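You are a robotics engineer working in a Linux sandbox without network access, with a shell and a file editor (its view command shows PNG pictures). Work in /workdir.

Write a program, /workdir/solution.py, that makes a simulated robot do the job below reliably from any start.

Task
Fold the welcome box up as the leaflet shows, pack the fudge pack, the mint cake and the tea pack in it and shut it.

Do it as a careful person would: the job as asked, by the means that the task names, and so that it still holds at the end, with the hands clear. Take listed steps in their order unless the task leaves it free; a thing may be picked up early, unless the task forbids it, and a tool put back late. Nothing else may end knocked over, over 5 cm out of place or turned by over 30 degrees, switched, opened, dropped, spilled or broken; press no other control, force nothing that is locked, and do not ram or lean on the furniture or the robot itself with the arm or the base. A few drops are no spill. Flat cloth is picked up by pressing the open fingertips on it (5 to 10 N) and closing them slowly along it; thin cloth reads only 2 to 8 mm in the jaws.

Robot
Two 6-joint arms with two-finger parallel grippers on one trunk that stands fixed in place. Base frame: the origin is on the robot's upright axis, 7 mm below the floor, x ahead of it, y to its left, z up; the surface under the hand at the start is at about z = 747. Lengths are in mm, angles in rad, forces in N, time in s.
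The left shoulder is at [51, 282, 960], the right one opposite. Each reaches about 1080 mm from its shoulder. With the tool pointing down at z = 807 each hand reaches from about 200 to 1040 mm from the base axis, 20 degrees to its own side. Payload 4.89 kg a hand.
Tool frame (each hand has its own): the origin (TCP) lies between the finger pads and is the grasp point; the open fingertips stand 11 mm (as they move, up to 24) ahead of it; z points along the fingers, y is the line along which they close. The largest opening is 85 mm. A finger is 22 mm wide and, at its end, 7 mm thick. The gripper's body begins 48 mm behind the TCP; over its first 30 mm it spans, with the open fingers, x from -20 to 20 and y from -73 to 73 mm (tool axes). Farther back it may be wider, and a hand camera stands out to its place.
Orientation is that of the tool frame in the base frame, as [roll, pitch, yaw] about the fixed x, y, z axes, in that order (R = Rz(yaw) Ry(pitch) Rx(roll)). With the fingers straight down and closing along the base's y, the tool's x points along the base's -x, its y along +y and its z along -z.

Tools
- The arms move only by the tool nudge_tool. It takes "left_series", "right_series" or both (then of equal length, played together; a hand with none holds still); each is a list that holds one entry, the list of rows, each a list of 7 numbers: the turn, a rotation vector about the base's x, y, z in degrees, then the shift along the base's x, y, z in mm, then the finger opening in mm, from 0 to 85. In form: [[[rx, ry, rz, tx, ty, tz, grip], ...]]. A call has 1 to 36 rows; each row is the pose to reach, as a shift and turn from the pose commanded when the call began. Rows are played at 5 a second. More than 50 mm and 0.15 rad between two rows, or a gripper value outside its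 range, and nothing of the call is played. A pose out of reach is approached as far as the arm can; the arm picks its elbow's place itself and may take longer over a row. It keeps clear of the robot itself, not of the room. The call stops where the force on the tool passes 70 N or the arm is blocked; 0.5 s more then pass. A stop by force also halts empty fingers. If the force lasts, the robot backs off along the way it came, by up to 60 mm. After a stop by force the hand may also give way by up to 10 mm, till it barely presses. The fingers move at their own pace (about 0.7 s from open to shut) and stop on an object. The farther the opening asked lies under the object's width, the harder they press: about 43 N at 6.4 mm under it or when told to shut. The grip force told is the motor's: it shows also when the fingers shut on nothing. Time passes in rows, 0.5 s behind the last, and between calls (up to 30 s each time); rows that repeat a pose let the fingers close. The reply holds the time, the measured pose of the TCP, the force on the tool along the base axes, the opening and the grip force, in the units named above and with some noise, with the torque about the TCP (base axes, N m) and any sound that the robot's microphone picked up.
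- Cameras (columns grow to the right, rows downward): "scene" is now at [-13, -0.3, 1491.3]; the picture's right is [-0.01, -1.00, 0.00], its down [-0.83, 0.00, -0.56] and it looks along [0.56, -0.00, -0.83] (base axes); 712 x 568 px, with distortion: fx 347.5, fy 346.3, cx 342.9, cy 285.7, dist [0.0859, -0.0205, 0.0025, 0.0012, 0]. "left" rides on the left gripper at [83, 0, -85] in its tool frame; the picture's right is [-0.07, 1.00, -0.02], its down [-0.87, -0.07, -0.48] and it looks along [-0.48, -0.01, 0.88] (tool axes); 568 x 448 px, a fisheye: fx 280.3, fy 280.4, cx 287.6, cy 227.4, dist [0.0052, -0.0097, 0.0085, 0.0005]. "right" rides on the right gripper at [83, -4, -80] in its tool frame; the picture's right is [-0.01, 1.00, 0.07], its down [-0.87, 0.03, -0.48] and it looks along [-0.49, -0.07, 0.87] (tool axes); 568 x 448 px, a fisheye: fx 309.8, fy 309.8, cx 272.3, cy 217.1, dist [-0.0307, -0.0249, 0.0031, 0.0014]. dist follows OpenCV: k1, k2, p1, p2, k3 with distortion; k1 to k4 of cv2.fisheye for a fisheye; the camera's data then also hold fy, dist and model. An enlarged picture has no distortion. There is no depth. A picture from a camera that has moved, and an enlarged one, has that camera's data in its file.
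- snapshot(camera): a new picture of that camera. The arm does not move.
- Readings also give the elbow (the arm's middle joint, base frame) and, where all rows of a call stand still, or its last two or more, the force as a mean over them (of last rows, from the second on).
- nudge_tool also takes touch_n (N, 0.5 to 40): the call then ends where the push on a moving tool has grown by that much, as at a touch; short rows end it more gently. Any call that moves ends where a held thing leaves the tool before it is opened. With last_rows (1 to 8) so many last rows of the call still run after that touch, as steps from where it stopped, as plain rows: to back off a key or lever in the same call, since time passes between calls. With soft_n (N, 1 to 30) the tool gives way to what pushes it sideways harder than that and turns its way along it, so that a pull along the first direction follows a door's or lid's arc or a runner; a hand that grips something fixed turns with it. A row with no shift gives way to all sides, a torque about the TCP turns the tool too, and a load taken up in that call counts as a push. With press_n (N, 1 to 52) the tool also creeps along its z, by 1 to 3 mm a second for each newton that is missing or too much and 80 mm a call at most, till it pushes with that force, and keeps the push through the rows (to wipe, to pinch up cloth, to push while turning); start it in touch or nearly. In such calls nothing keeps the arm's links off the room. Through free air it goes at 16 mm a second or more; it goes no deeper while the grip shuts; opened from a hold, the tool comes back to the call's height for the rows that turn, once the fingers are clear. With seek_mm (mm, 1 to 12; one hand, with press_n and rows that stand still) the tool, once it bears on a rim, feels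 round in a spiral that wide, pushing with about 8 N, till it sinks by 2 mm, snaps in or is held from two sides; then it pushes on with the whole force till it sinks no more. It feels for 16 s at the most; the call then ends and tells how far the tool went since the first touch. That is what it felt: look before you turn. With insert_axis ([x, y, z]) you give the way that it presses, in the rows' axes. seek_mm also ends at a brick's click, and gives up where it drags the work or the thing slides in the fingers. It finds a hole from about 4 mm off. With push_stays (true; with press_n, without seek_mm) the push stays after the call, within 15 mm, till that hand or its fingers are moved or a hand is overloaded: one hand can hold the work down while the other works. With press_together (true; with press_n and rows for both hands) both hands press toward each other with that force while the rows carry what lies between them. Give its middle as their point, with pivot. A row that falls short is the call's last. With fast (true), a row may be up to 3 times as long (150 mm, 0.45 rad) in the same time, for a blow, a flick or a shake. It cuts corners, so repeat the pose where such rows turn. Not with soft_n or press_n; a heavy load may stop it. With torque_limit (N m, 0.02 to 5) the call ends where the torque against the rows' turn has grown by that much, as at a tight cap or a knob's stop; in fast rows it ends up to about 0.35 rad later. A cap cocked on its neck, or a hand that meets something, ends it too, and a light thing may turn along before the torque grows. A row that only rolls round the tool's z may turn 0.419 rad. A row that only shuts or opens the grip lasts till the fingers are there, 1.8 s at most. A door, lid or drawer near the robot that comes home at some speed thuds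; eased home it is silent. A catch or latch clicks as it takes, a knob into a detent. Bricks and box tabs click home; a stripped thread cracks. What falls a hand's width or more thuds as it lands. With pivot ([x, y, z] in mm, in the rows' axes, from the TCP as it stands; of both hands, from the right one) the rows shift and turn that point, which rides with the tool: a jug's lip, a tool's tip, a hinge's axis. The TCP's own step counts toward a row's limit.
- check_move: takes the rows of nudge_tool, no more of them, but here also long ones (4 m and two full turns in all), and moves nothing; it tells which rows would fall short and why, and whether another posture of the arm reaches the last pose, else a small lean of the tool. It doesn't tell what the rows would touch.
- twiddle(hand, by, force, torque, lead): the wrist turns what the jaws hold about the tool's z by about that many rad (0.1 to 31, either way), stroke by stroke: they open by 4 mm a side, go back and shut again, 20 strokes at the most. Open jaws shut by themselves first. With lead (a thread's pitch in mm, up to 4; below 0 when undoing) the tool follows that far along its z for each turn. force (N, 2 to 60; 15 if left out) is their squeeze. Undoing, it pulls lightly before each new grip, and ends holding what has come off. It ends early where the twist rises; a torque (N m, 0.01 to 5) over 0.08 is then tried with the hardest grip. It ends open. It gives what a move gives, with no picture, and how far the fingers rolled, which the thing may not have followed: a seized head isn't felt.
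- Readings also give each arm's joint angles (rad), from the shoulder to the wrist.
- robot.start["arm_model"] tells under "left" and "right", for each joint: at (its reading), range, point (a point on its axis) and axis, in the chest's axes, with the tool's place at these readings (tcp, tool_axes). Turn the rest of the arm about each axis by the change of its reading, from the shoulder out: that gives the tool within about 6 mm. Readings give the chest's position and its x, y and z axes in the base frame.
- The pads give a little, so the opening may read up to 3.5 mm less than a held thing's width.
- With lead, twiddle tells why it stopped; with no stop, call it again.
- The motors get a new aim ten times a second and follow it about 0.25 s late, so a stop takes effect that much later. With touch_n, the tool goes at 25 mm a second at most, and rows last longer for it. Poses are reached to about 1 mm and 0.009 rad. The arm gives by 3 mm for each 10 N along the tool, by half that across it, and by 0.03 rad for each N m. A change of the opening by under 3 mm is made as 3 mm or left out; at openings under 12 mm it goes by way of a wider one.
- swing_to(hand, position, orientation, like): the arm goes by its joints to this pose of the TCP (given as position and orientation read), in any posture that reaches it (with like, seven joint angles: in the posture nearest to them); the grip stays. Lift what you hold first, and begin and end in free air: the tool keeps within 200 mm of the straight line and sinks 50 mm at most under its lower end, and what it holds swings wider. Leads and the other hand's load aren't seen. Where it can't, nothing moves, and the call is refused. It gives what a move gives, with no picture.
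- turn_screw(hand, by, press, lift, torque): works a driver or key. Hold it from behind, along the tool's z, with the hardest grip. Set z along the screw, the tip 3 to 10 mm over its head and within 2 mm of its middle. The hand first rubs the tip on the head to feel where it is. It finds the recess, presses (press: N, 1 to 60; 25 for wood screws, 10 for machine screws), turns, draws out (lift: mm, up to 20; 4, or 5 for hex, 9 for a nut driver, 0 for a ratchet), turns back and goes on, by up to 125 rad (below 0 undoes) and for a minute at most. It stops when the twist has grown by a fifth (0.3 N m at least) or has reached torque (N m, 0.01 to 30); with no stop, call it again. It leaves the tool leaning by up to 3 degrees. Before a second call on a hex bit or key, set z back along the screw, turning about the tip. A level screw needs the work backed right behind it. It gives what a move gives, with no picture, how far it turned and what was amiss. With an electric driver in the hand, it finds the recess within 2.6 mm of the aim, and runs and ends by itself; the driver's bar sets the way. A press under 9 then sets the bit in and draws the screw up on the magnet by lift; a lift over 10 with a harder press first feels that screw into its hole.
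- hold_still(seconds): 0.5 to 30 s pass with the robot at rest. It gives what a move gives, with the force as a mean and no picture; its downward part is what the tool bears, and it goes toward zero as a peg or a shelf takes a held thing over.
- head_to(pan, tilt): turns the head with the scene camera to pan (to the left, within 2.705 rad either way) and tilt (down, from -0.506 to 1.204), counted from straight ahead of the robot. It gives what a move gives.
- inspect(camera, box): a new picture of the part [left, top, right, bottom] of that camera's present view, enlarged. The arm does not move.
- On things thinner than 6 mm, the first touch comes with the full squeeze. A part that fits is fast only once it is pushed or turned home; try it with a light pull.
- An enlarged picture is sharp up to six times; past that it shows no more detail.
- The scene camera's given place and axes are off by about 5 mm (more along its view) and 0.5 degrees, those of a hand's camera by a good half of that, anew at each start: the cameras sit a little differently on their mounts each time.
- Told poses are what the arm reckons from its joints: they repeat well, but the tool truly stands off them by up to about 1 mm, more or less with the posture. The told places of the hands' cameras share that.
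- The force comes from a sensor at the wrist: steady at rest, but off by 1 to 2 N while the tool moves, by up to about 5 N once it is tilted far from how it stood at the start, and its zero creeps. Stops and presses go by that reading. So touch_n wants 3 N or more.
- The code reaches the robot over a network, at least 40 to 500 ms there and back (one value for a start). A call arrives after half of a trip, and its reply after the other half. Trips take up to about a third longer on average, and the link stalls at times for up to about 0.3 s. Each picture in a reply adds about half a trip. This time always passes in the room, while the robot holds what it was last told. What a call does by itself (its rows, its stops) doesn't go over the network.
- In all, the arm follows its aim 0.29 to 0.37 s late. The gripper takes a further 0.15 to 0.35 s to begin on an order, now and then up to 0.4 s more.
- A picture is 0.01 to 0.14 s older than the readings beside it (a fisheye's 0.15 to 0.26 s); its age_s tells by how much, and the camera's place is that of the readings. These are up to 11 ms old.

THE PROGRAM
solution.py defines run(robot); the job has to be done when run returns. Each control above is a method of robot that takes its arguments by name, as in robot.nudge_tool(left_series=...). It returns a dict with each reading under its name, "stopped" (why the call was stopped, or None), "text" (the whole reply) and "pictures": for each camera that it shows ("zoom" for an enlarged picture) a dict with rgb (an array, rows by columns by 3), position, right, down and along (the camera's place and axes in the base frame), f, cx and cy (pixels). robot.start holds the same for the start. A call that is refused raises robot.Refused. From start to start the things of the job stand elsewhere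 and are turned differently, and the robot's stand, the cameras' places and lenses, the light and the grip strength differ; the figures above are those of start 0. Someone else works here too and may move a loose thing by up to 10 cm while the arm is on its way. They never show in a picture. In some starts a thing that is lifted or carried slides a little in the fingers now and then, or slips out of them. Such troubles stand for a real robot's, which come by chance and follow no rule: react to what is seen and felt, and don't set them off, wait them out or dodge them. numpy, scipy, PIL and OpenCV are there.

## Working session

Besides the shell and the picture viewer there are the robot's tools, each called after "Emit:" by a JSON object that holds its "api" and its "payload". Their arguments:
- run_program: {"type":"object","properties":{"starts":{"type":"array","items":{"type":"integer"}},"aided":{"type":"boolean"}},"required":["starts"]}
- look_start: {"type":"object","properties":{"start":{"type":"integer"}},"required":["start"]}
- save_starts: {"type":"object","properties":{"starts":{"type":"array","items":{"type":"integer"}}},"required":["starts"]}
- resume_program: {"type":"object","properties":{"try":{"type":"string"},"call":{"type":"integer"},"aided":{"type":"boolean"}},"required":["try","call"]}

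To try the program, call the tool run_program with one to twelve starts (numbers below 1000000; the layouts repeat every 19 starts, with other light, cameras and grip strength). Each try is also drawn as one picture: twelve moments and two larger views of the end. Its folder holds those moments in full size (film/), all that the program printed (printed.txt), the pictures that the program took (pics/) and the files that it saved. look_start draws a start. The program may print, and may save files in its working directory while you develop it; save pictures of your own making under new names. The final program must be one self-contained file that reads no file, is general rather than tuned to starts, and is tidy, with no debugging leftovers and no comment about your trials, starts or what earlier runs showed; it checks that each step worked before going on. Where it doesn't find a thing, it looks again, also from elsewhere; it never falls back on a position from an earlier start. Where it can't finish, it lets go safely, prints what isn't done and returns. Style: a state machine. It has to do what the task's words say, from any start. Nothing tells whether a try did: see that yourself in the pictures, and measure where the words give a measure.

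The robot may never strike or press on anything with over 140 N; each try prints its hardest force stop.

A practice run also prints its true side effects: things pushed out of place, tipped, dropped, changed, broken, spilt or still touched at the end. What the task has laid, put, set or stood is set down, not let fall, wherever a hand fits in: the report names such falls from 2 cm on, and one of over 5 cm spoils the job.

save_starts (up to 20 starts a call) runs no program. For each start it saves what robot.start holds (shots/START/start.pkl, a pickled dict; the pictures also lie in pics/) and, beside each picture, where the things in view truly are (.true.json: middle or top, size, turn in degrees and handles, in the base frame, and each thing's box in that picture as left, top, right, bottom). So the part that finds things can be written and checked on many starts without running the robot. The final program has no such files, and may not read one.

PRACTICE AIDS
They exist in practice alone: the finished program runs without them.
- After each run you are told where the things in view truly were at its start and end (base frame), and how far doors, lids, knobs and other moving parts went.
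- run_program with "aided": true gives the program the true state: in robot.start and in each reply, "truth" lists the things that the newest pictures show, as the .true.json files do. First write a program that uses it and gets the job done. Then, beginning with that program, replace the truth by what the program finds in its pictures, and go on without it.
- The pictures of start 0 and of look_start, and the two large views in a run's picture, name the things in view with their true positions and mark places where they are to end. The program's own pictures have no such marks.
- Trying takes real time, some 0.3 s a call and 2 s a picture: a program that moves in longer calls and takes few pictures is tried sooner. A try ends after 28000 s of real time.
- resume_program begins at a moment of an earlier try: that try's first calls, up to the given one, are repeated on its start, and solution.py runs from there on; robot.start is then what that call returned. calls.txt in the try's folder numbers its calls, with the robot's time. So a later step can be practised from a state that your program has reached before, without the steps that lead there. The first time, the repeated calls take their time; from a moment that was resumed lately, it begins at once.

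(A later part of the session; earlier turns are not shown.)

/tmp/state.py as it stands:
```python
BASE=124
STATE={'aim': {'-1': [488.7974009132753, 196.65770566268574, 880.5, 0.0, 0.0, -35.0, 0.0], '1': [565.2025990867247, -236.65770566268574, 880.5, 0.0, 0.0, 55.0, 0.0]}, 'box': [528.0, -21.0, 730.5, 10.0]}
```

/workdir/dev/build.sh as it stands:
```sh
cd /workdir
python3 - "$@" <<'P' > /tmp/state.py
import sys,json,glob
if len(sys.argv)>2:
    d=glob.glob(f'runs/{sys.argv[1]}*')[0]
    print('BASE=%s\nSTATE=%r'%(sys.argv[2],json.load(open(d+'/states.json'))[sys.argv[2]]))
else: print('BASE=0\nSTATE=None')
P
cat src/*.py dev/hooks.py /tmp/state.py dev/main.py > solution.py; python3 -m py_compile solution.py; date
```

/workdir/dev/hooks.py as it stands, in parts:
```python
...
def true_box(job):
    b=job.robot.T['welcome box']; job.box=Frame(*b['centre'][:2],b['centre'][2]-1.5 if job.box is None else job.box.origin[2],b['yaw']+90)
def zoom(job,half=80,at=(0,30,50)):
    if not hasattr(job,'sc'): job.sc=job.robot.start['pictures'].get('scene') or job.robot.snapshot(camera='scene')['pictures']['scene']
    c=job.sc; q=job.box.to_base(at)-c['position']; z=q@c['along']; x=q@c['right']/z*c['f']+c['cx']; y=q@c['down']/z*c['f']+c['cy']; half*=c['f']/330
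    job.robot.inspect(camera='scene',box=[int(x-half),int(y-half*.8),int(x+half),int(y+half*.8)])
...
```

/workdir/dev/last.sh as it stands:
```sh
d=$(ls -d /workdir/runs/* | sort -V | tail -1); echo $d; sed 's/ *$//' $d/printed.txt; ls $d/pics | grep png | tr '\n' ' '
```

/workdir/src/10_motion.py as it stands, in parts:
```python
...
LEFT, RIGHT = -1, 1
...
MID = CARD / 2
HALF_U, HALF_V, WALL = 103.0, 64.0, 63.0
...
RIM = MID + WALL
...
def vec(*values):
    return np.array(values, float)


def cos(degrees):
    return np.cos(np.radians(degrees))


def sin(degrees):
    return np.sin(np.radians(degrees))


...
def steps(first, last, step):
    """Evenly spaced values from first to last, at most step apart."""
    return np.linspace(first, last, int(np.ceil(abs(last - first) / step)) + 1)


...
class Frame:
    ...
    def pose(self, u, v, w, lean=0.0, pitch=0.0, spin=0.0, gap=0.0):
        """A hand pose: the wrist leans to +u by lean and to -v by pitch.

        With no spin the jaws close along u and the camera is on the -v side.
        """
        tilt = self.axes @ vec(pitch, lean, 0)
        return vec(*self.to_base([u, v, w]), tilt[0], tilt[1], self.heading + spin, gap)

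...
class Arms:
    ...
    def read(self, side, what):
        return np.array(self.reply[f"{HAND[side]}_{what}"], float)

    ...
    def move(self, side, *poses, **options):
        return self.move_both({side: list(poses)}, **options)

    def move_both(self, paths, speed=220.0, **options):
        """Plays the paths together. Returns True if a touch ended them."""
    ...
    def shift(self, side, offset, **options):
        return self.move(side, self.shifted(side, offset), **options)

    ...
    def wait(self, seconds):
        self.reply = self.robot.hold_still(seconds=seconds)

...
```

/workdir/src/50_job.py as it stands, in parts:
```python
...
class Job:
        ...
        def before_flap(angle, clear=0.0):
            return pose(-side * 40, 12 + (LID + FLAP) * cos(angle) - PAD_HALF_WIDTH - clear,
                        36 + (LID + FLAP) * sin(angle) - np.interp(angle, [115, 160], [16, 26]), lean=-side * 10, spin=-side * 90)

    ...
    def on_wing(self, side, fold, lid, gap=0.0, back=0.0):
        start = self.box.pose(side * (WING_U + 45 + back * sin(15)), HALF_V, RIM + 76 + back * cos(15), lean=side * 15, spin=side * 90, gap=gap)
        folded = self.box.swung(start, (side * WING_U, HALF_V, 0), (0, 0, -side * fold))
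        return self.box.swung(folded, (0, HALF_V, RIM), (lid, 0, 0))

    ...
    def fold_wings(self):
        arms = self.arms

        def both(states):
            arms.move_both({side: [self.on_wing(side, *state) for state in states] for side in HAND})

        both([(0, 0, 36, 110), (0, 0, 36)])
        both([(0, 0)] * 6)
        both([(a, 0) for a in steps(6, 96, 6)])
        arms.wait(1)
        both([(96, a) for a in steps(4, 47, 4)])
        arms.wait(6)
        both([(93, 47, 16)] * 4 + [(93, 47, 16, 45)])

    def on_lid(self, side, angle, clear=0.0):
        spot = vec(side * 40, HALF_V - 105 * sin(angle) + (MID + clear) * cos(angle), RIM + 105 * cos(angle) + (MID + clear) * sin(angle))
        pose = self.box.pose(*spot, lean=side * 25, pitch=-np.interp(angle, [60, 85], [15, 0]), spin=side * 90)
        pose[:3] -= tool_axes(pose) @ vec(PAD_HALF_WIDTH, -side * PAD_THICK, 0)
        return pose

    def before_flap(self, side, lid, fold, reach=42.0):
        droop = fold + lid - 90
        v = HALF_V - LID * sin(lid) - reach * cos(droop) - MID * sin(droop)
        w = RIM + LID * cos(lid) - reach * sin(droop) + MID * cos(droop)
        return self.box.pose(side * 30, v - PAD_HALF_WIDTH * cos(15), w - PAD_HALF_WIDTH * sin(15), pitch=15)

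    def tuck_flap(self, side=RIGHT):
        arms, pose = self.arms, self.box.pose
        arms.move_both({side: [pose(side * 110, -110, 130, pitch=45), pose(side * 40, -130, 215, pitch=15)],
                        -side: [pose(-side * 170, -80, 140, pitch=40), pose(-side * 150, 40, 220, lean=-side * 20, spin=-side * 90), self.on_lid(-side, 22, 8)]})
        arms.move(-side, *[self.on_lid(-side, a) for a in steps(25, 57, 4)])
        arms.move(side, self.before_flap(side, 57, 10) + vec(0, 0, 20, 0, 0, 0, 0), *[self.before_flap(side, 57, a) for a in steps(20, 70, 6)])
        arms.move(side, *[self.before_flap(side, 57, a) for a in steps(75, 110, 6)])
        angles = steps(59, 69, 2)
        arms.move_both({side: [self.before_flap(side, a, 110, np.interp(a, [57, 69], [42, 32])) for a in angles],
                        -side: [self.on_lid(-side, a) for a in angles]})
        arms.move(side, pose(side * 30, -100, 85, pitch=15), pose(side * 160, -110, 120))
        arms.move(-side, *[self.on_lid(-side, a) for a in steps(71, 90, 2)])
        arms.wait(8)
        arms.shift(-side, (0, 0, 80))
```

```bash
cd /workdir && python3 - <<'P'
s=open('src/50_job.py').read()
s=s.replace("back * sin(15)), HALF_V, RIM + 76 + back * cos(15), lean=side * 15","back * sin(13)), HALF_V, RIM + 83 + back * cos(13), lean=side * 13")
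s=s.replace('''steps(4, 47, 4)])
        arms.wait(6)
        both([(93, 47, 16)] * 4 + [(93, 47, 16, 45)])
''','''steps(4, 52, 4)])
        arms.wait(3)
        let_go = [(92, 52, 16)] * 4 + [(92, 52, 16, 40)]
        arms.move(LEFT, *[self.on_wing(LEFT, *state) for state in let_go], self.box.pose(-170, -70, 120, pitch=45),
                  self.box.pose(-140, -5, 190, lean=-20, spin=-90), self.on_lid(LEFT, 52, 25), self.on_lid(LEFT, 52))
        arms.move(RIGHT, *[self.on_wing(RIGHT, *state) for state in let_go], self.box.pose(165, -80, 110, pitch=50))
''')
i=s.index("        arms.move_both({side: [pose(side * 110, -110, 130"); k=s.index("        arms.move(side, self.before_flap(side, 57, 10)")
s=s[:i]+'''        arms.move(-side, *[self.on_lid(-side, a) for a in (55, 57)])
        arms.move(side, pose(side * 150, -95, 175, pitch=20))
'''+s[k:]
open('src/50_job.py','w').write(s)
P
cat > dev/main.py <<'P'
def main(j):
    A=j.arms; true_box(j); b=j.box
    j.fold_wings(); true_box(j); zoom(j); j.tuck_flap(); A.wait(10); zoom(j)
P
sh dev/build.sh 047 134
```

```text
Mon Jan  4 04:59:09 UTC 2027
```

Emit:
{"api": "resume_program", "payload": {"try": "047_start4", "call": 134, "aided": true}}

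```text
start 4: the program ran to its end; ended at 423 s after 21 calls; force stops 0; side effects: none; picture: runs/048_start4/film.png
truly, at the start (base frame, mm): welcome box middle [524.0, -20.0, 732.0], turned -80.0 degrees; fudge pack middle [486.0, 320.0, 741.0], turned -117.0 degrees; welcome box inside top [528.0, -19.0, 733.0], turned -80.0 degrees; mint cake middle [655.0, -340.0, 738.0], turned -30.0 degrees; tea pack middle [831.0, -216.0, 742.0], turned -159.0 degrees; welcome box left back ear middle [596.0, 123.0, 732.0], turned to 0.0 degrees (shut 90.0, open 0.0); welcome box left inner wall middle [490.0, 181.0, 732.0], turned to 0.0 degrees (shut 90.0, open 0.0); welcome box left wall top middle [496.0, 148.0, 732.0], turned to 0.0 degrees (shut 90.0, open 0.0); welcome box left outer wall middle [502.0, 113.0, 732.0], turned to 0.0 degrees (shut 90.0, open 0.0); welcome box left lid wing middle [693.0, 126.0, 732.0], turned to 0.0 degrees (shut 90.0, open 0.0); welcome box right inner wall middle [558.0, -221.0, 732.0], turned to 0.0 degrees (shut 90.0, open 0.0); welcome box right wall top middle [553.0, -187.0, 732.0], turned to 0.0 degrees (shut 90.0, open 0.0); welcome box back wall middle [619.0, -4.0, 732.0], turned to -0.0 degrees (shut 90.0, open 0.0); welcome box left front ear middle [410.0, 91.0, 732.0], turned to -0.0 degrees (shut 90.0, open 0.0); welcome box lid middle [711.0, 12.0, 732.0], turned to 0.0 degrees (shut 90.0, open 0.0); welcome box right outer wall middle [547.0, -153.0, 732.0], turned to 0.0 degrees (shut 90.0, open 0.0)
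truly, at the end (base frame, mm): welcome box middle [562.0, -5.0, 732.0], turned -75.0 degrees; fudge pack middle [486.0, 320.0, 741.0], turned -117.0 degrees; welcome box inside top [566.0, -4.0, 733.0], turned -75.0 degrees; mint cake middle [655.0, -340.0, 738.0], turned -30.0 degrees; tea pack middle [831.0, -216.0, 742.0], turned -159.0 degrees; welcome box tuck flap middle [487.0, -25.0, 834.0], turned to 48.4 degrees (shut 90.0, open 0.0); welcome box lid middle [567.0, -3.0, 820.0], turned to 64.8 degrees (shut 90.0, open 0.0); welcome box left lid wing middle [533.0, 83.0, 799.0], turned to 88.4 degrees (shut 90.0, open 0.0); welcome box front wall middle [500.0, -21.0, 763.0], turned to 89.5 degrees (shut 90.0, open 0.0); welcome box left wall top middle [536.0, 92.0, 795.0], turned to 87.9 degrees (shut 90.0, open 0.0); welcome box left front ear middle [501.0, 83.0, 762.0], turned to 89.6 degrees (shut 90.0, open 0.0); welcome box left inner wall middle [537.0, 88.0, 764.0], turned to 91.5 degrees (shut 90.0, open 0.0); welcome box left outer wall middle [535.0, 95.0, 764.0], turned to 89.6 degrees (shut 90.0, open 0.0); welcome box right front ear middle [553.0, -111.0, 762.0], turned to 89.6 degrees (shut 90.0, open 0.0); welcome box right lid wing middle [581.0, -96.0, 799.0], turned to 88.4 degrees (shut 90.0, open 0.0); welcome box right wall top middle [588.0, -102.0, 795.0], turned to 86.0 degrees (shut 90.0, open 0.0)
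truly, parts that move: welcome box left back ear turns from 90 (shut) to 0 (open) degrees: 0 at the start, 0 to 0 on the way, 0 at the end; welcome box left inner wall turns from 90 (shut) to 0 (open) degrees: 0 at the start, 0 to 91.5 on the way, 91.5 at the end; welcome box left wall top turns from 90 (shut) to 0 (open) degrees: 0 at the start, 0 to 87.9 on the way, 87.9 at the end; welcome box left outer wall turns from 90 (shut) to 0 (open) degrees: 0 at the start, 0 to 90 on the way, 89.6 at the end; welcome box left lid wing turns from 90 (shut) to 0 (open) degrees: 0 at the start, -0.1 to 95.6 on the way, 88.4 at the end; welcome box right inner wall turns from 90 (shut) to 0 (open) degrees: 0 at the start, 0 to 93.4 on the way, 93.3 at the end; welcome box right wall top turns from 90 (shut) to 0 (open) degrees: 0 at the start, 0 to 86 on the way, 86 at the end; welcome box back wall turns from 90 (shut) to 0 (open) degrees: -0 at the start, -0 to 91.2 on the way, 91.2 at the end
```

```bash
cd /workdir && sh dev/last.sh
```

```text
/workdir/runs/048_start4
135 363s both l(-138,63,147.7) F(-0,0,1) r(137,64,147.8) F(0,0,0)
136 365s both l(-137,64,147.3) F(0,0,1) g2.7/33 r(137,64,147.3) F(-1,0,0) g2.7/32 @529,-20,732,10,t0 Rwing=-0
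137 369s both l(-88,19,147.4) F(-0,0,0) g3.3/32 r(88,20,147.5) F(0,0,3) g3.3/33 @530,-20,732,10,t0 Lwing=95 Rwing=96
138 371s fold_wings hold
139 374s both l(-88,-29,80.7) F(3,-0,1) g2.7/32 r(87,-29,80.7) F(-5,0,4) g2.7/32 @532,-19,732,10,t0 F=90
140 378s fold_wings hold
141 384s fold_wings l(-30,-23,139.2) F(-2,4,7) @532,-20,732,10,t0 Lwing=88 lid=51
142 386s fold_wings r(165,-80,109.3) F(-4,1,2) @530,-19,732,10,t0 Rwing=88 flap=45 lid=52
143 0s _run_module_as_main snap  taken
144 0s _run_module_as_main insp
145 388s tuck_flap l(-31,-29,130.4) F(-0,2,3) @529,-18,732,10,t0 lid=56
146 389s tuck_flap r(150,-95,175.5) F(-2,0,1) @528,-18,732,11,t0 B=91
147 393s tuck_flap r(30,-86,105.9) F(-1,-0,3) @530,-17,732,11,t0 flap=65 lid=58
148 395s tuck_flap r(30,-62,89.5) F(-1,-0,2) @556,-6,732,16,t0 lid=64
149 397s tuck_flap l(-31,-40,109.7) F(-1,1,2) r(30,-64,75.0) F(-1,0,3) @557,-6,732,16,t0 lid=69
150 399s tuck_flap r(160,-110,120.2) F(-1,-1,1) @558,-6,732,15,t0 flap=50
151 402s tuck_flap l(-30,-48,71.1) F(-0,-0,4) @561,-5,732,15,t0 Lwing=89 Rwing=89 lid=83
152 411s tuck_flap hold
153 412s tuck_flap l(-31,-48,151.0) F(-1,1,2) @562,-5,732,15,t0 flap=48 lid=65
154 422s _run_module_as_main hold
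155 0s _run_module_as_main insp

182_scene.png 183_zoom.png 195_zoom.png 
```

```bash
cd /workdir && python3 - <<'P'
s=open('src/50_job.py').read()
i=s.index("    def on_lid(self"); k=s.index("    def before_flap(self")
s=s[:i]+'''    def on_lid(self, side, angle, clear=0.0):
        """Jaws astride the lid's hinge: one finger on the lid, one behind the back wall."""
        rear = vec(HALF_V + MID + 0.5, 42)
        front = vec(HALF_V - 55 * sin(angle) + MID * cos(angle), RIM + 55 * cos(angle) + MID * sin(angle))
        pitch = np.degrees(np.arctan2(front[1] - rear[1], rear[0] - front[0]))
        middle = (front + rear) / 2 + clear * vec(sin(pitch), cos(pitch))
        return self.box.pose(side * 15, *middle, pitch=-pitch, spin=side * 90, gap=np.linalg.norm(front - rear))

'''+s[k:]
s=s.replace("self.box.pose(-140, -5, 190, lean=-20, spin=-90), self.on_lid(LEFT, 52, 25), self.on_lid(LEFT, 52))","self.box.pose(-160, 80, 125, pitch=-30, spin=-90, gap=70), self.on_lid(LEFT, 52, 35), self.on_lid(LEFT, 52, 8), self.on_lid(LEFT, 52))")
s=s.replace("return self.box.pose(side * 30, v - PAD","return self.box.pose(-side * 15, v - PAD")
s=s.replace("arms.move(side, pose(side * 30, -100, 85","arms.move(side, pose(-side * 15, -100, 85")
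s=s.replace("        arms.shift(-side, (0, 0, 80))\n","        arms.move(-side, self.on_lid(-side, 90, 80))\n")
open('src/50_job.py','w').write(s)
P
sh dev/build.sh 047 134
```

```text
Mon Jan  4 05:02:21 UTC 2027
```

Emit:
{"api": "resume_program", "payload": {"try": "047_start4", "call": 134, "aided": true}}

```text
start 4: the program ran to its end; ended at 425 s after 21 calls; force stops 0; side effects: none; picture: runs/049_start4/film.png
truly, at the start (base frame, mm): welcome box middle [524.0, -20.0, 732.0], turned -80.0 degrees; fudge pack middle [486.0, 320.0, 741.0], turned -117.0 degrees; welcome box inside top [528.0, -19.0, 733.0], turned -80.0 degrees; mint cake middle [655.0, -340.0, 738.0], turned -30.0 degrees; tea pack middle [831.0, -216.0, 742.0], turned -159.0 degrees; welcome box left back ear middle [596.0, 123.0, 732.0], turned to 0.0 degrees (shut 90.0, open 0.0); welcome box left inner wall middle [490.0, 181.0, 732.0], turned to 0.0 degrees (shut 90.0, open 0.0); welcome box left wall top middle [496.0, 148.0, 732.0], turned to 0.0 degrees (shut 90.0, open 0.0); welcome box left outer wall middle [502.0, 113.0, 732.0], turned to 0.0 degrees (shut 90.0, open 0.0); welcome box left lid wing middle [693.0, 126.0, 732.0], turned to 0.0 degrees (shut 90.0, open 0.0); welcome box right inner wall middle [558.0, -221.0, 732.0], turned to 0.0 degrees (shut 90.0, open 0.0); welcome box right wall top middle [553.0, -187.0, 732.0], turned to 0.0 degrees (shut 90.0, open 0.0); welcome box back wall middle [619.0, -4.0, 732.0], turned to -0.0 degrees (shut 90.0, open 0.0); welcome box left front ear middle [410.0, 91.0, 732.0], turned to -0.0 degrees (shut 90.0, open 0.0); welcome box lid middle [711.0, 12.0, 732.0], turned to 0.0 degrees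 (shut 90.0, open 0.0); welcome box right outer wall middle [547.0, -153.0, 732.0], turned to 0.0 degrees (shut 90.0, open 0.0)
truly, at the end (base frame, mm): welcome box middle [532.0, -16.0, 732.0], turned -80.0 degrees; fudge pack middle [486.0, 320.0, 741.0], turned -117.0 degrees; mint cake middle [655.0, -340.0, 738.0], turned -30.0 degrees; tea pack middle [831.0, -216.0, 742.0], turned -159.0 degrees; welcome box lid middle [532.0, -16.0, 798.0], turned to 85.8 degrees (shut 90.0, open 0.0); welcome box back wall middle [594.0, -4.0, 764.0], turned to 91.2 degrees (shut 90.0, open 0.0); welcome box left wall top middle [514.0, 83.0, 795.0], turned to 87.9 degrees (shut 90.0, open 0.0); welcome box right front ear middle [515.0, -121.0, 763.0], turned to 89.6 degrees (shut 90.0, open 0.0); welcome box left lid wing middle [513.0, 75.0, 775.0], turned to 88.9 degrees (shut 90.0, open 0.0); welcome box right wall top middle [550.0, -114.0, 795.0], turned to 86.0 degrees (shut 90.0, open 0.0); welcome box left inner wall middle [514.0, 79.0, 764.0], turned to 91.5 degrees (shut 90.0, open 0.0); welcome box left outer wall middle [513.0, 86.0, 764.0], turned to 89.6 degrees (shut 90.0, open 0.0); welcome box right lid wing middle [546.0, -107.0, 775.0], turned to 88.9 degrees (shut 90.0, open 0.0); welcome box right back ear middle [584.0, -108.0, 762.0], turned to 89.6 degrees (shut 90.0, open 0.0); welcome box right outer wall middle [550.0, -118.0, 764.0], turned to 89.6 degrees (shut 90.0, open 0.0); welcome box right inner wall middle [549.0, -111.0, 764.0], turned to 93.3 degrees (shut 90.0, open 0.0)
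truly, parts that move: welcome box left back ear turns from 90 (shut) to 0 (open) degrees: 0 at the start, 0 to 0 on the way, 0 at the end; welcome box left inner wall turns from 90 (shut) to 0 (open) degrees: 0 at the start, 0 to 91.5 on the way, 91.5 at the end; welcome box left wall top turns from 90 (shut) to 0 (open) degrees: 0 at the start, 0 to 87.9 on the way, 87.9 at the end; welcome box left outer wall turns from 90 (shut) to 0 (open) degrees: 0 at the start, 0 to 89.6 on the way, 89.6 at the end; welcome box left lid wing turns from 90 (shut) to 0 (open) degrees: 0 at the start, -0.1 to 95.6 on the way, 88.9 at the end; welcome box right inner wall turns from 90 (shut) to 0 (open) degrees: 0 at the start, 0 to 93.4 on the way, 93.3 at the end; welcome box right wall top turns from 90 (shut) to 0 (open) degrees: 0 at the start, 0 to 86 on the way, 86 at the end; welcome box back wall turns from 90 (shut) to 0 (open) degrees: -0 at the start, -0 to 91.2 on the way, 91.2 at the end
```

```bash
cd /workdir && sh dev/last.sh
```

```text
/workdir/runs/049_start4
135 363s both l(-138,63,147.7) F(-0,0,1) r(137,64,147.8) F(0,0,0) RBe=90 Rinner=93
136 365s both l(-137,64,147.3) F(0,0,1) g2.7/33 r(137,64,147.3) F(-1,0,0) g2.7/32 @529,-20,732,10,t0 Rwing=-0
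137 369s both l(-88,19,147.4) F(-0,0,0) g3.3/32 r(88,20,147.5) F(0,0,3) g3.3/33 @530,-20,732,10,t0 Lwing=95 Rwing=96
138 371s fold_wings hold
139 374s both l(-88,-29,80.7) F(3,-0,1) g2.7/32 r(87,-29,80.7) F(-5,0,4) g2.7/32 @532,-19,732,10,t0
140 378s fold_wings hold
141 385s fold_wings l(-16,44,71.0) F(0,5,-2) @533,-19,732,10,t0 B=91 F=90 Lwing=88 lid=50
142 387s fold_wings r(165,-80,109.8) F(-4,1,3) @530,-18,732,10,t0 Rwing=88 lid=48
143 0s _run_module_as_main snap  taken
144 0s _run_module_as_main insp
145 390s tuck_flap l(-15,43,70.9) F(-1,6,3) @528,-17,732,10,t0 lid=50
146 391s tuck_flap r(150,-95,175.4) F(-1,0,1)
147 395s tuck_flap r(-15,-86,105.8) F(-2,-1,3) @529,-17,732,10,t0 flap=75 lid=54
148 397s tuck_flap r(-15,-62,89.0) F(-2,-3,2) @533,-16,732,10,t0 flap=107 lid=55
149 399s tuck_flap l(-16,41,66.6) F(0,7,4) g69.3/2 r(-15,-66,73.0) F(-2,-3,2) flap=105 lid=64
150 401s tuck_flap r(160,-110,119.3) F(-1,1,0) @531,-16,732,10,t0 flap=103
151 404s tuck_flap l(-16,37,55.9) F(-1,2,4) @532,-16,732,10,t0 Lwing=89 Rwing=89 flap=94 lid=86
152 413s tuck_flap hold
153 414s tuck_flap l(-15,69,128.1) F(-0,3,-1)
154 425s _run_module_as_main hold
155 0s _run_module_as_main insp

183_scene.png 184_zoom.png 196_zoom.png 
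```

View /workdir/runs/049_start4/pics/196_zoom.png

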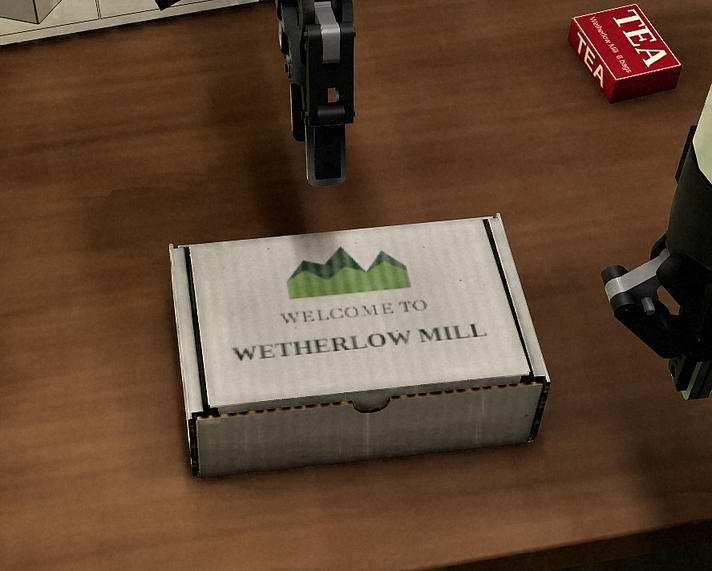

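```bash
cd /workdir; python3 - <<'P'
from PIL import Image
ims=[Image.open(f'shots/{i}/pics/000_scene.png') for i in range(19)]
print([im.size for im in ims])
W,H=475,379
for k,idx in enumerate([range(0,9),range(9,19)]):
    idx=list(idx); sheet=Image.new('RGB',(W*(3 if k==0 else 4),H*3))
    n=3 if k==0 else 4
    for a,i in enumerate(idx): sheet.paste(ims[i].resize((W,H),Image.LANCZOS),(W*(a%n),H*(a//n)))
    sheet.save(f'/tmp/sheet{k}.png')
P
```

```text
[(712, 568), (712, 568), (712, 568), (712, 568), (712, 568), (712, 568), (712, 568), (712, 568), (712, 568), (712, 568), (712, 568), (712, 568), (712, 568), (712, 568), (712, 568), (712, 568), (712, 568), (712, 568), (712, 568)]
```

View /tmp/sheet0.png

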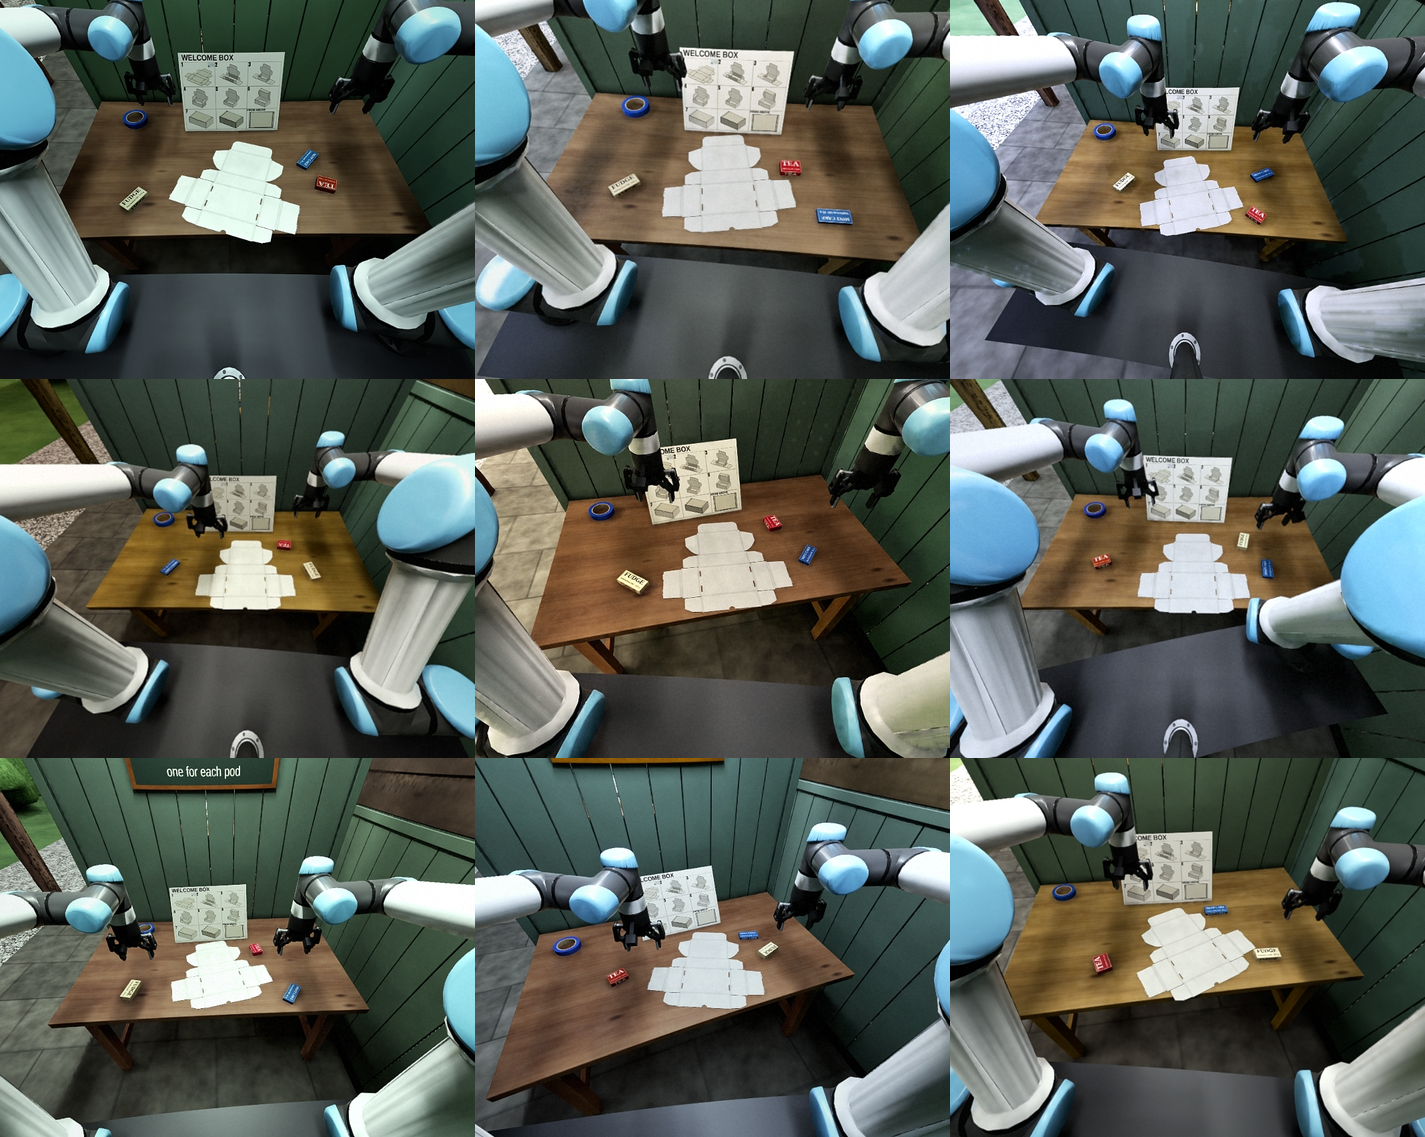

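View /tmp/sheet1.png

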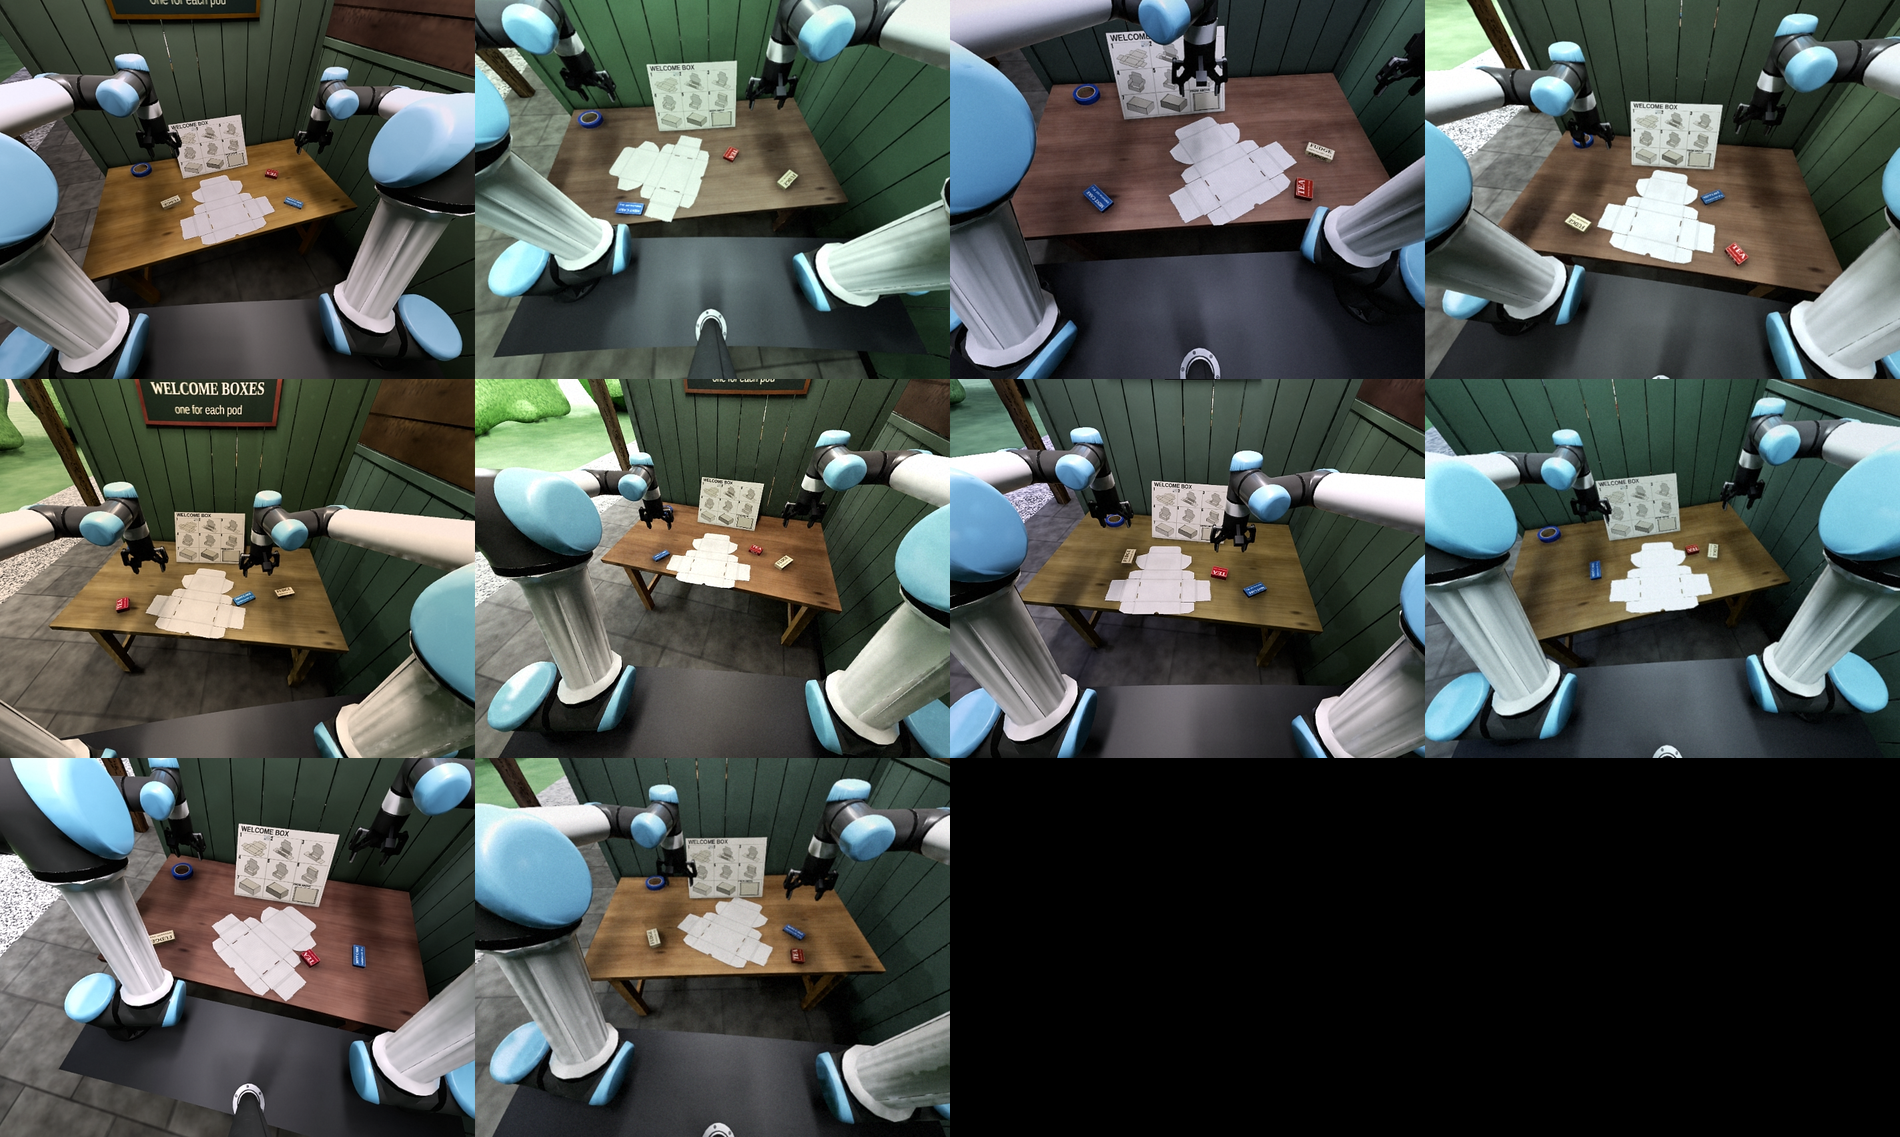

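```bash
cd /workdir
python3 - <<'P'
import pickle,numpy as np
s=pickle.load(open('/workdir/shots/4/start.pkl','rb'))
print(s['arm_model']['right']); print(s['arm_model']['left'])
print({k:(v if k!='rgb' else 0) for k,v in s['pictures']['left'].items()})
P
cat runs/049_start4/pics/196_zoom.json | tr -d '\n ' | cut -c1-600
```

```text
{'at': [-0.10873, -0.00419, 0.0, 1.76732, 1.76348, 1.57045, -0.10804], 'range': [[-2.96706, 2.96706], [-1.65806, 1.95477], [0.0, 0.0], [0.03491, 2.86234], [-1.15192, 4.76475], [-2.96706, 2.96706], [-3.05433, 3.05433]], 'point': [[60.0, -420.0, 0.0], [75.0, -282.8, 0.0], [75.0, -282.8, 0.0], [59.0, -412.9, 425.0], [441.5, -454.6, 350.1], [455.3, -328.3, 350.1], [554.7, -339.1, 250.1]], 'axis': [[0.0, 0.0, 1.0], [0.1085, 0.9941, 0.0], [0.0, 0.0, 0.0], [0.1085, 0.9941, 0.0], [-0.1085, -0.9941, 0.0], [-0.9941, 0.1085, -0.0004], [0.0004, 0.0003, -1.0]], 'slides': [False, False, False, False, False, False, False], 'tcp': [554.8, -339.1, 108.1], 'tool_axes': [[-1.0, 0.0006, -0.0004], [0.0006, 1.0, 0.0003], [0.0004, 0.0003, -1.0]]}
{'at': [0.14469, 0.18151, 0.0, 1.64619, 1.82753, 1.57115, 0.14329], 'range': [[-2.96706, 2.96706], [-1.65806, 1.95477], [0.0, 0.0], [0.03491, 2.86234], [-1.15192, 4.76475], [-2.96706, 2.96706], [-3.05433, 3.05433]], 'point': [[60.0, 420.0, 0.0], [40.1, 283.4, 0.0], [40.1, 283.4, 0.0], [134.9, 402.0, 418.0], [510.1, 347.4, 318.4], [491.8, 221.7, 318.4], [590.7, 207.3, 218.4]], 'axis': [[0.0, 0.0, -1.0], [0.1441, 0.9896, 0.0], [0.0, 0.0, 0.0], [0.1441, 0.9896, 0.0], [-0.1441, -0.9896, 0.0], [0.9896, -0.1441, -0.0003], [0.0002, -0.0003, 1.0]], 'slides': [False, False, False, False, False, False, False], 'tcp': [590.7, 207.4, 76.3], 'tool_axes': [[-1.0, 0.0014, 0.0002], [0.0014, 1.0, 0.0003], [-0.0002, 0.0003, -1.0]]}
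{'position': array([ 516.9,  212.4, 1118.3]), 'right': array([-0.0447,  0.9988, -0.0219]), 'down': array([0.9262, 0.0497, 0.3736]), 'along': array([ 0.3741, -0.0035, -0.9273]), 'f': 309.0, 'cx': 283.8, 'cy': 219.5, 'fy': 309.0, 'dist': array([-0.0154, -0.0206,  0.0071,  0.0013]), 'model': 'fisheye', 'age_s': 0.251, 'rgb': 0}
{"position":[-7.6,4.8,1498.4],"right":[0.0602,-0.9982,0.0],"down":[-0.7731,-0.0466,-0.6325],"along":[0.6314,0.0381,-0.7745],"f":1476.4,"cx":276.0,"cy":262.0,"age_s":0.048}
```

Emit:
{"api": "save_starts", "payload": {"starts": [19,20,21,22,23,24,25,26,27,28,29,30,31,32,33,34,35,36,37]}}

```text
shots/19: start.pkl, pics/000_scene.true.json, pics/000_right.true.json, pics/000_left.true.json
shots/20: start.pkl, pics/000_scene.true.json, pics/000_right.true.json, pics/000_left.true.json
shots/21: start.pkl, pics/000_scene.true.json, pics/000_right.true.json, pics/000_left.true.json
shots/22: start.pkl, pics/000_scene.true.json, pics/000_right.true.json, pics/000_left.true.json
shots/23: start.pkl, pics/000_scene.true.json, pics/000_right.true.json, pics/000_left.true.json
shots/24: start.pkl, pics/000_scene.true.json, pics/000_right.true.json, pics/000_left.true.json
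shots/25: start.pkl, pics/000_scene.true.json, pics/000_right.true.json, pics/000_left.true.json
shots/26: start.pkl, pics/000_scene.true.json, pics/000_right.true.json, pics/000_left.true.json
shots/27: start.pkl, pics/000_scene.true.json, pics/000_right.true.json, pics/000_left.true.json
shots/28: start.pkl, pics/000_scene.true.json, pics/000_right.true.json, pics/000_left.true.json
shots/29: start.pkl, pics/000_scene.true.json, pics/000_right.true.json, pics/000_left.true.json
shots/30: start.pkl, pics/000_scene.true.json, pics/000_right.true.json, pics/000_left.true.json
shots/31: start.pkl, pics/000_scene.true.json, pics/000_right.true.json, pics/000_left.true.json
shots/32: start.pkl, pics/000_scene.true.json, pics/000_right.true.json, pics/000_left.true.json
shots/33: start.pkl, pics/000_scene.true.json, pics/000_right.true.json, pics/000_left.true.json
shots/34: start.pkl, pics/000_scene.true.json, pics/000_right.true.json, pics/000_left.true.json
shots/35: start.pkl, pics/000_scene.true.json, pics/000_right.true.json, pics/000_left.true.json
shots/36: start.pkl, pics/000_scene.true.json, pics/000_right.true.json, pics/000_left.true.json
shots/37: start.pkl, pics/000_scene.true.json, pics/000_right.true.json, pics/000_left.true.json
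```

```bash
cd /workdir && python3 - <<'P'
import json,glob
for i in list(range(19,38)):
    out=[]
    for k in (i-19,i):
        d=json.load(open(f'shots/{k}/pics/000_scene.true.json')); d=d if isinstance(d,list) else d['things']
        T={o['name']:o for o in d}; b=T['welcome box']
        out.append('%d,%d,%d y%d %s'%(*b['centre'],b['yaw'],b['size'][:2] if b['size'][:2]!=[206,128] else ''))
    print(i,out,[(n[0],[int(x) for x in T[n]['centre'][:2]+T[n]['size']],T[n]['tilt']) for n in('fudge pack','mint cake','tea pack') if n in T])
P
```

```text
19 ['429,-17,749 y-107 ', '429,-17,749 y-107 '] [('f', [436, 345, 93, 45, 21], 0), ('m', [633, -325, 99, 45, 16], 0), ('t', [504, -369, 70, 52, 24], 0)]
20 ['415,42,741 y-80 ', '415,42,741 y-80 '] [('f', [425, 425, 98, 47, 21], 0), ('m', [370, -319, 108, 49, 17], 0), ('t', [563, -183, 76, 56, 25], 0)]
21 ['415,37,741 y-70 ', '415,37,741 y-70 '] [('f', [492, 381, 102, 49, 22], 0), ('m', [639, -301, 107, 48, 17], 0), ('t', [400, -251, 70, 52, 24], 0)]
22 ['462,45,739 y-87 ', '462,45,739 y-87 '] [('f', [561, -283, 100, 48, 21], 0), ('m', [542, 441, 94, 43, 15], 0), ('t', [738, -156, 74, 55, 25], 0)]
23 ['524,-20,732 y-80 ', '524,-20,732 y-80 '] [('f', [486, 320, 103, 49, 21], 0), ('m', [655, -340, 93, 42, 15], 0), ('t', [831, -216, 74, 55, 23], 0)]
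24 ['387,-143,735 y-102 ', '387,-143,735 y-102 '] [('f', [582, -442, 94, 45, 21], 0), ('m', [404, -489, 95, 43, 16], 0), ('t', [586, 243, 73, 54, 24], 0)]
25 ['674,-28,735 y-80 ', '674,-28,735 y-80 '] [('f', [649, 383, 99, 47, 24], 0), ('m', [577, -336, 102, 46, 17], 0), ('t', [883, -224, 69, 51, 25], 0)]
26 ['585,-42,746 y-97 ', '585,-42,746 y-97 '] [('f', [732, -346, 94, 45, 23], 0), ('m', [847, -276, 93, 42, 17], 0), ('t', [624, 324, 71, 53, 22], 0)]
27 ['564,-35,747 y-58 ', '564,-35,747 y-58 '] [('f', [603, -300, 94, 45, 21], 0), ('m', [853, -109, 102, 46, 16], 0), ('t', [516, 328, 73, 55, 22], 0)]
28 ['569,29,741 y-72 ', '569,29,741 y-72 '] [('f', [664, 336, 94, 45, 22], 0), ('m', [638, -319, 94, 42, 16], 0), ('t', [874, -237, 74, 55, 24], 0)]
29 ['482,160,738 y-15 ', '482,160,738 y-15 '] [('f', [434, -350, 96, 46, 21], 0), ('m', [298, 336, 105, 47, 15], 0), ('t', [584, -104, 71, 53, 22], 0)]
30 ['443,-152,732 y-62 ', '443,-152,732 y-62 '] [('f', [538, -476, 94, 45, 21], 0), ('m', [384, 318, 104, 47, 15], 0), ('t', [384, -377, 71, 53, 22], 0)]
31 ['384,83,742 y-96 ', '384,83,742 y-96 '] [('f', [351, 397, 97, 46, 24], 0), ('m', [558, -150, 99, 44, 16], 0), ('t', [307, -226, 65, 49, 23], 0)]
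32 ['585,78,751 y-108 ', '585,78,751 y-108 '] [('f', [639, -382, 94, 45, 22], 0), ('m', [626, -166, 108, 49, 16], 0), ('t', [657, 431, 69, 51, 25], 0)]
33 ['685,77,734 y-97 ', '685,77,734 y-97 '] [('f', [737, -354, 103, 49, 22], 0), ('m', [757, 368, 93, 42, 15], 0), ('t', [835, -207, 71, 53, 23], 0)]
34 ['573,146,735 y-91 ', '573,146,735 y-91 '] [('f', [785, 325, 105, 50, 20], 0), ('m', [567, -294, 99, 44, 17], 0), ('t', [668, -141, 75, 56, 25], 0)]
35 ['513,-2,736 y-88 ', '513,-2,736 y-88 '] [('f', [722, -291, 101, 48, 22], 0), ('m', [629, 321, 108, 49, 16], 0), ('t', [743, -182, 65, 48, 25], 0)]
36 ['421,81,739 y-127 ', '421,81,739 y-127 '] [('f', [397, 490, 105, 50, 20], 0), ('m', [489, -343, 98, 44, 16], 0), ('t', [435, -147, 65, 48, 24], 0)]
37 ['622,22,737 y-116 ', '622,22,737 y-116 '] [('f', [586, 353, 100, 48, 21], 0), ('m', [672, -325, 98, 44, 15], 0), ('t', [526, -314, 66, 49, 24], 0)]
```

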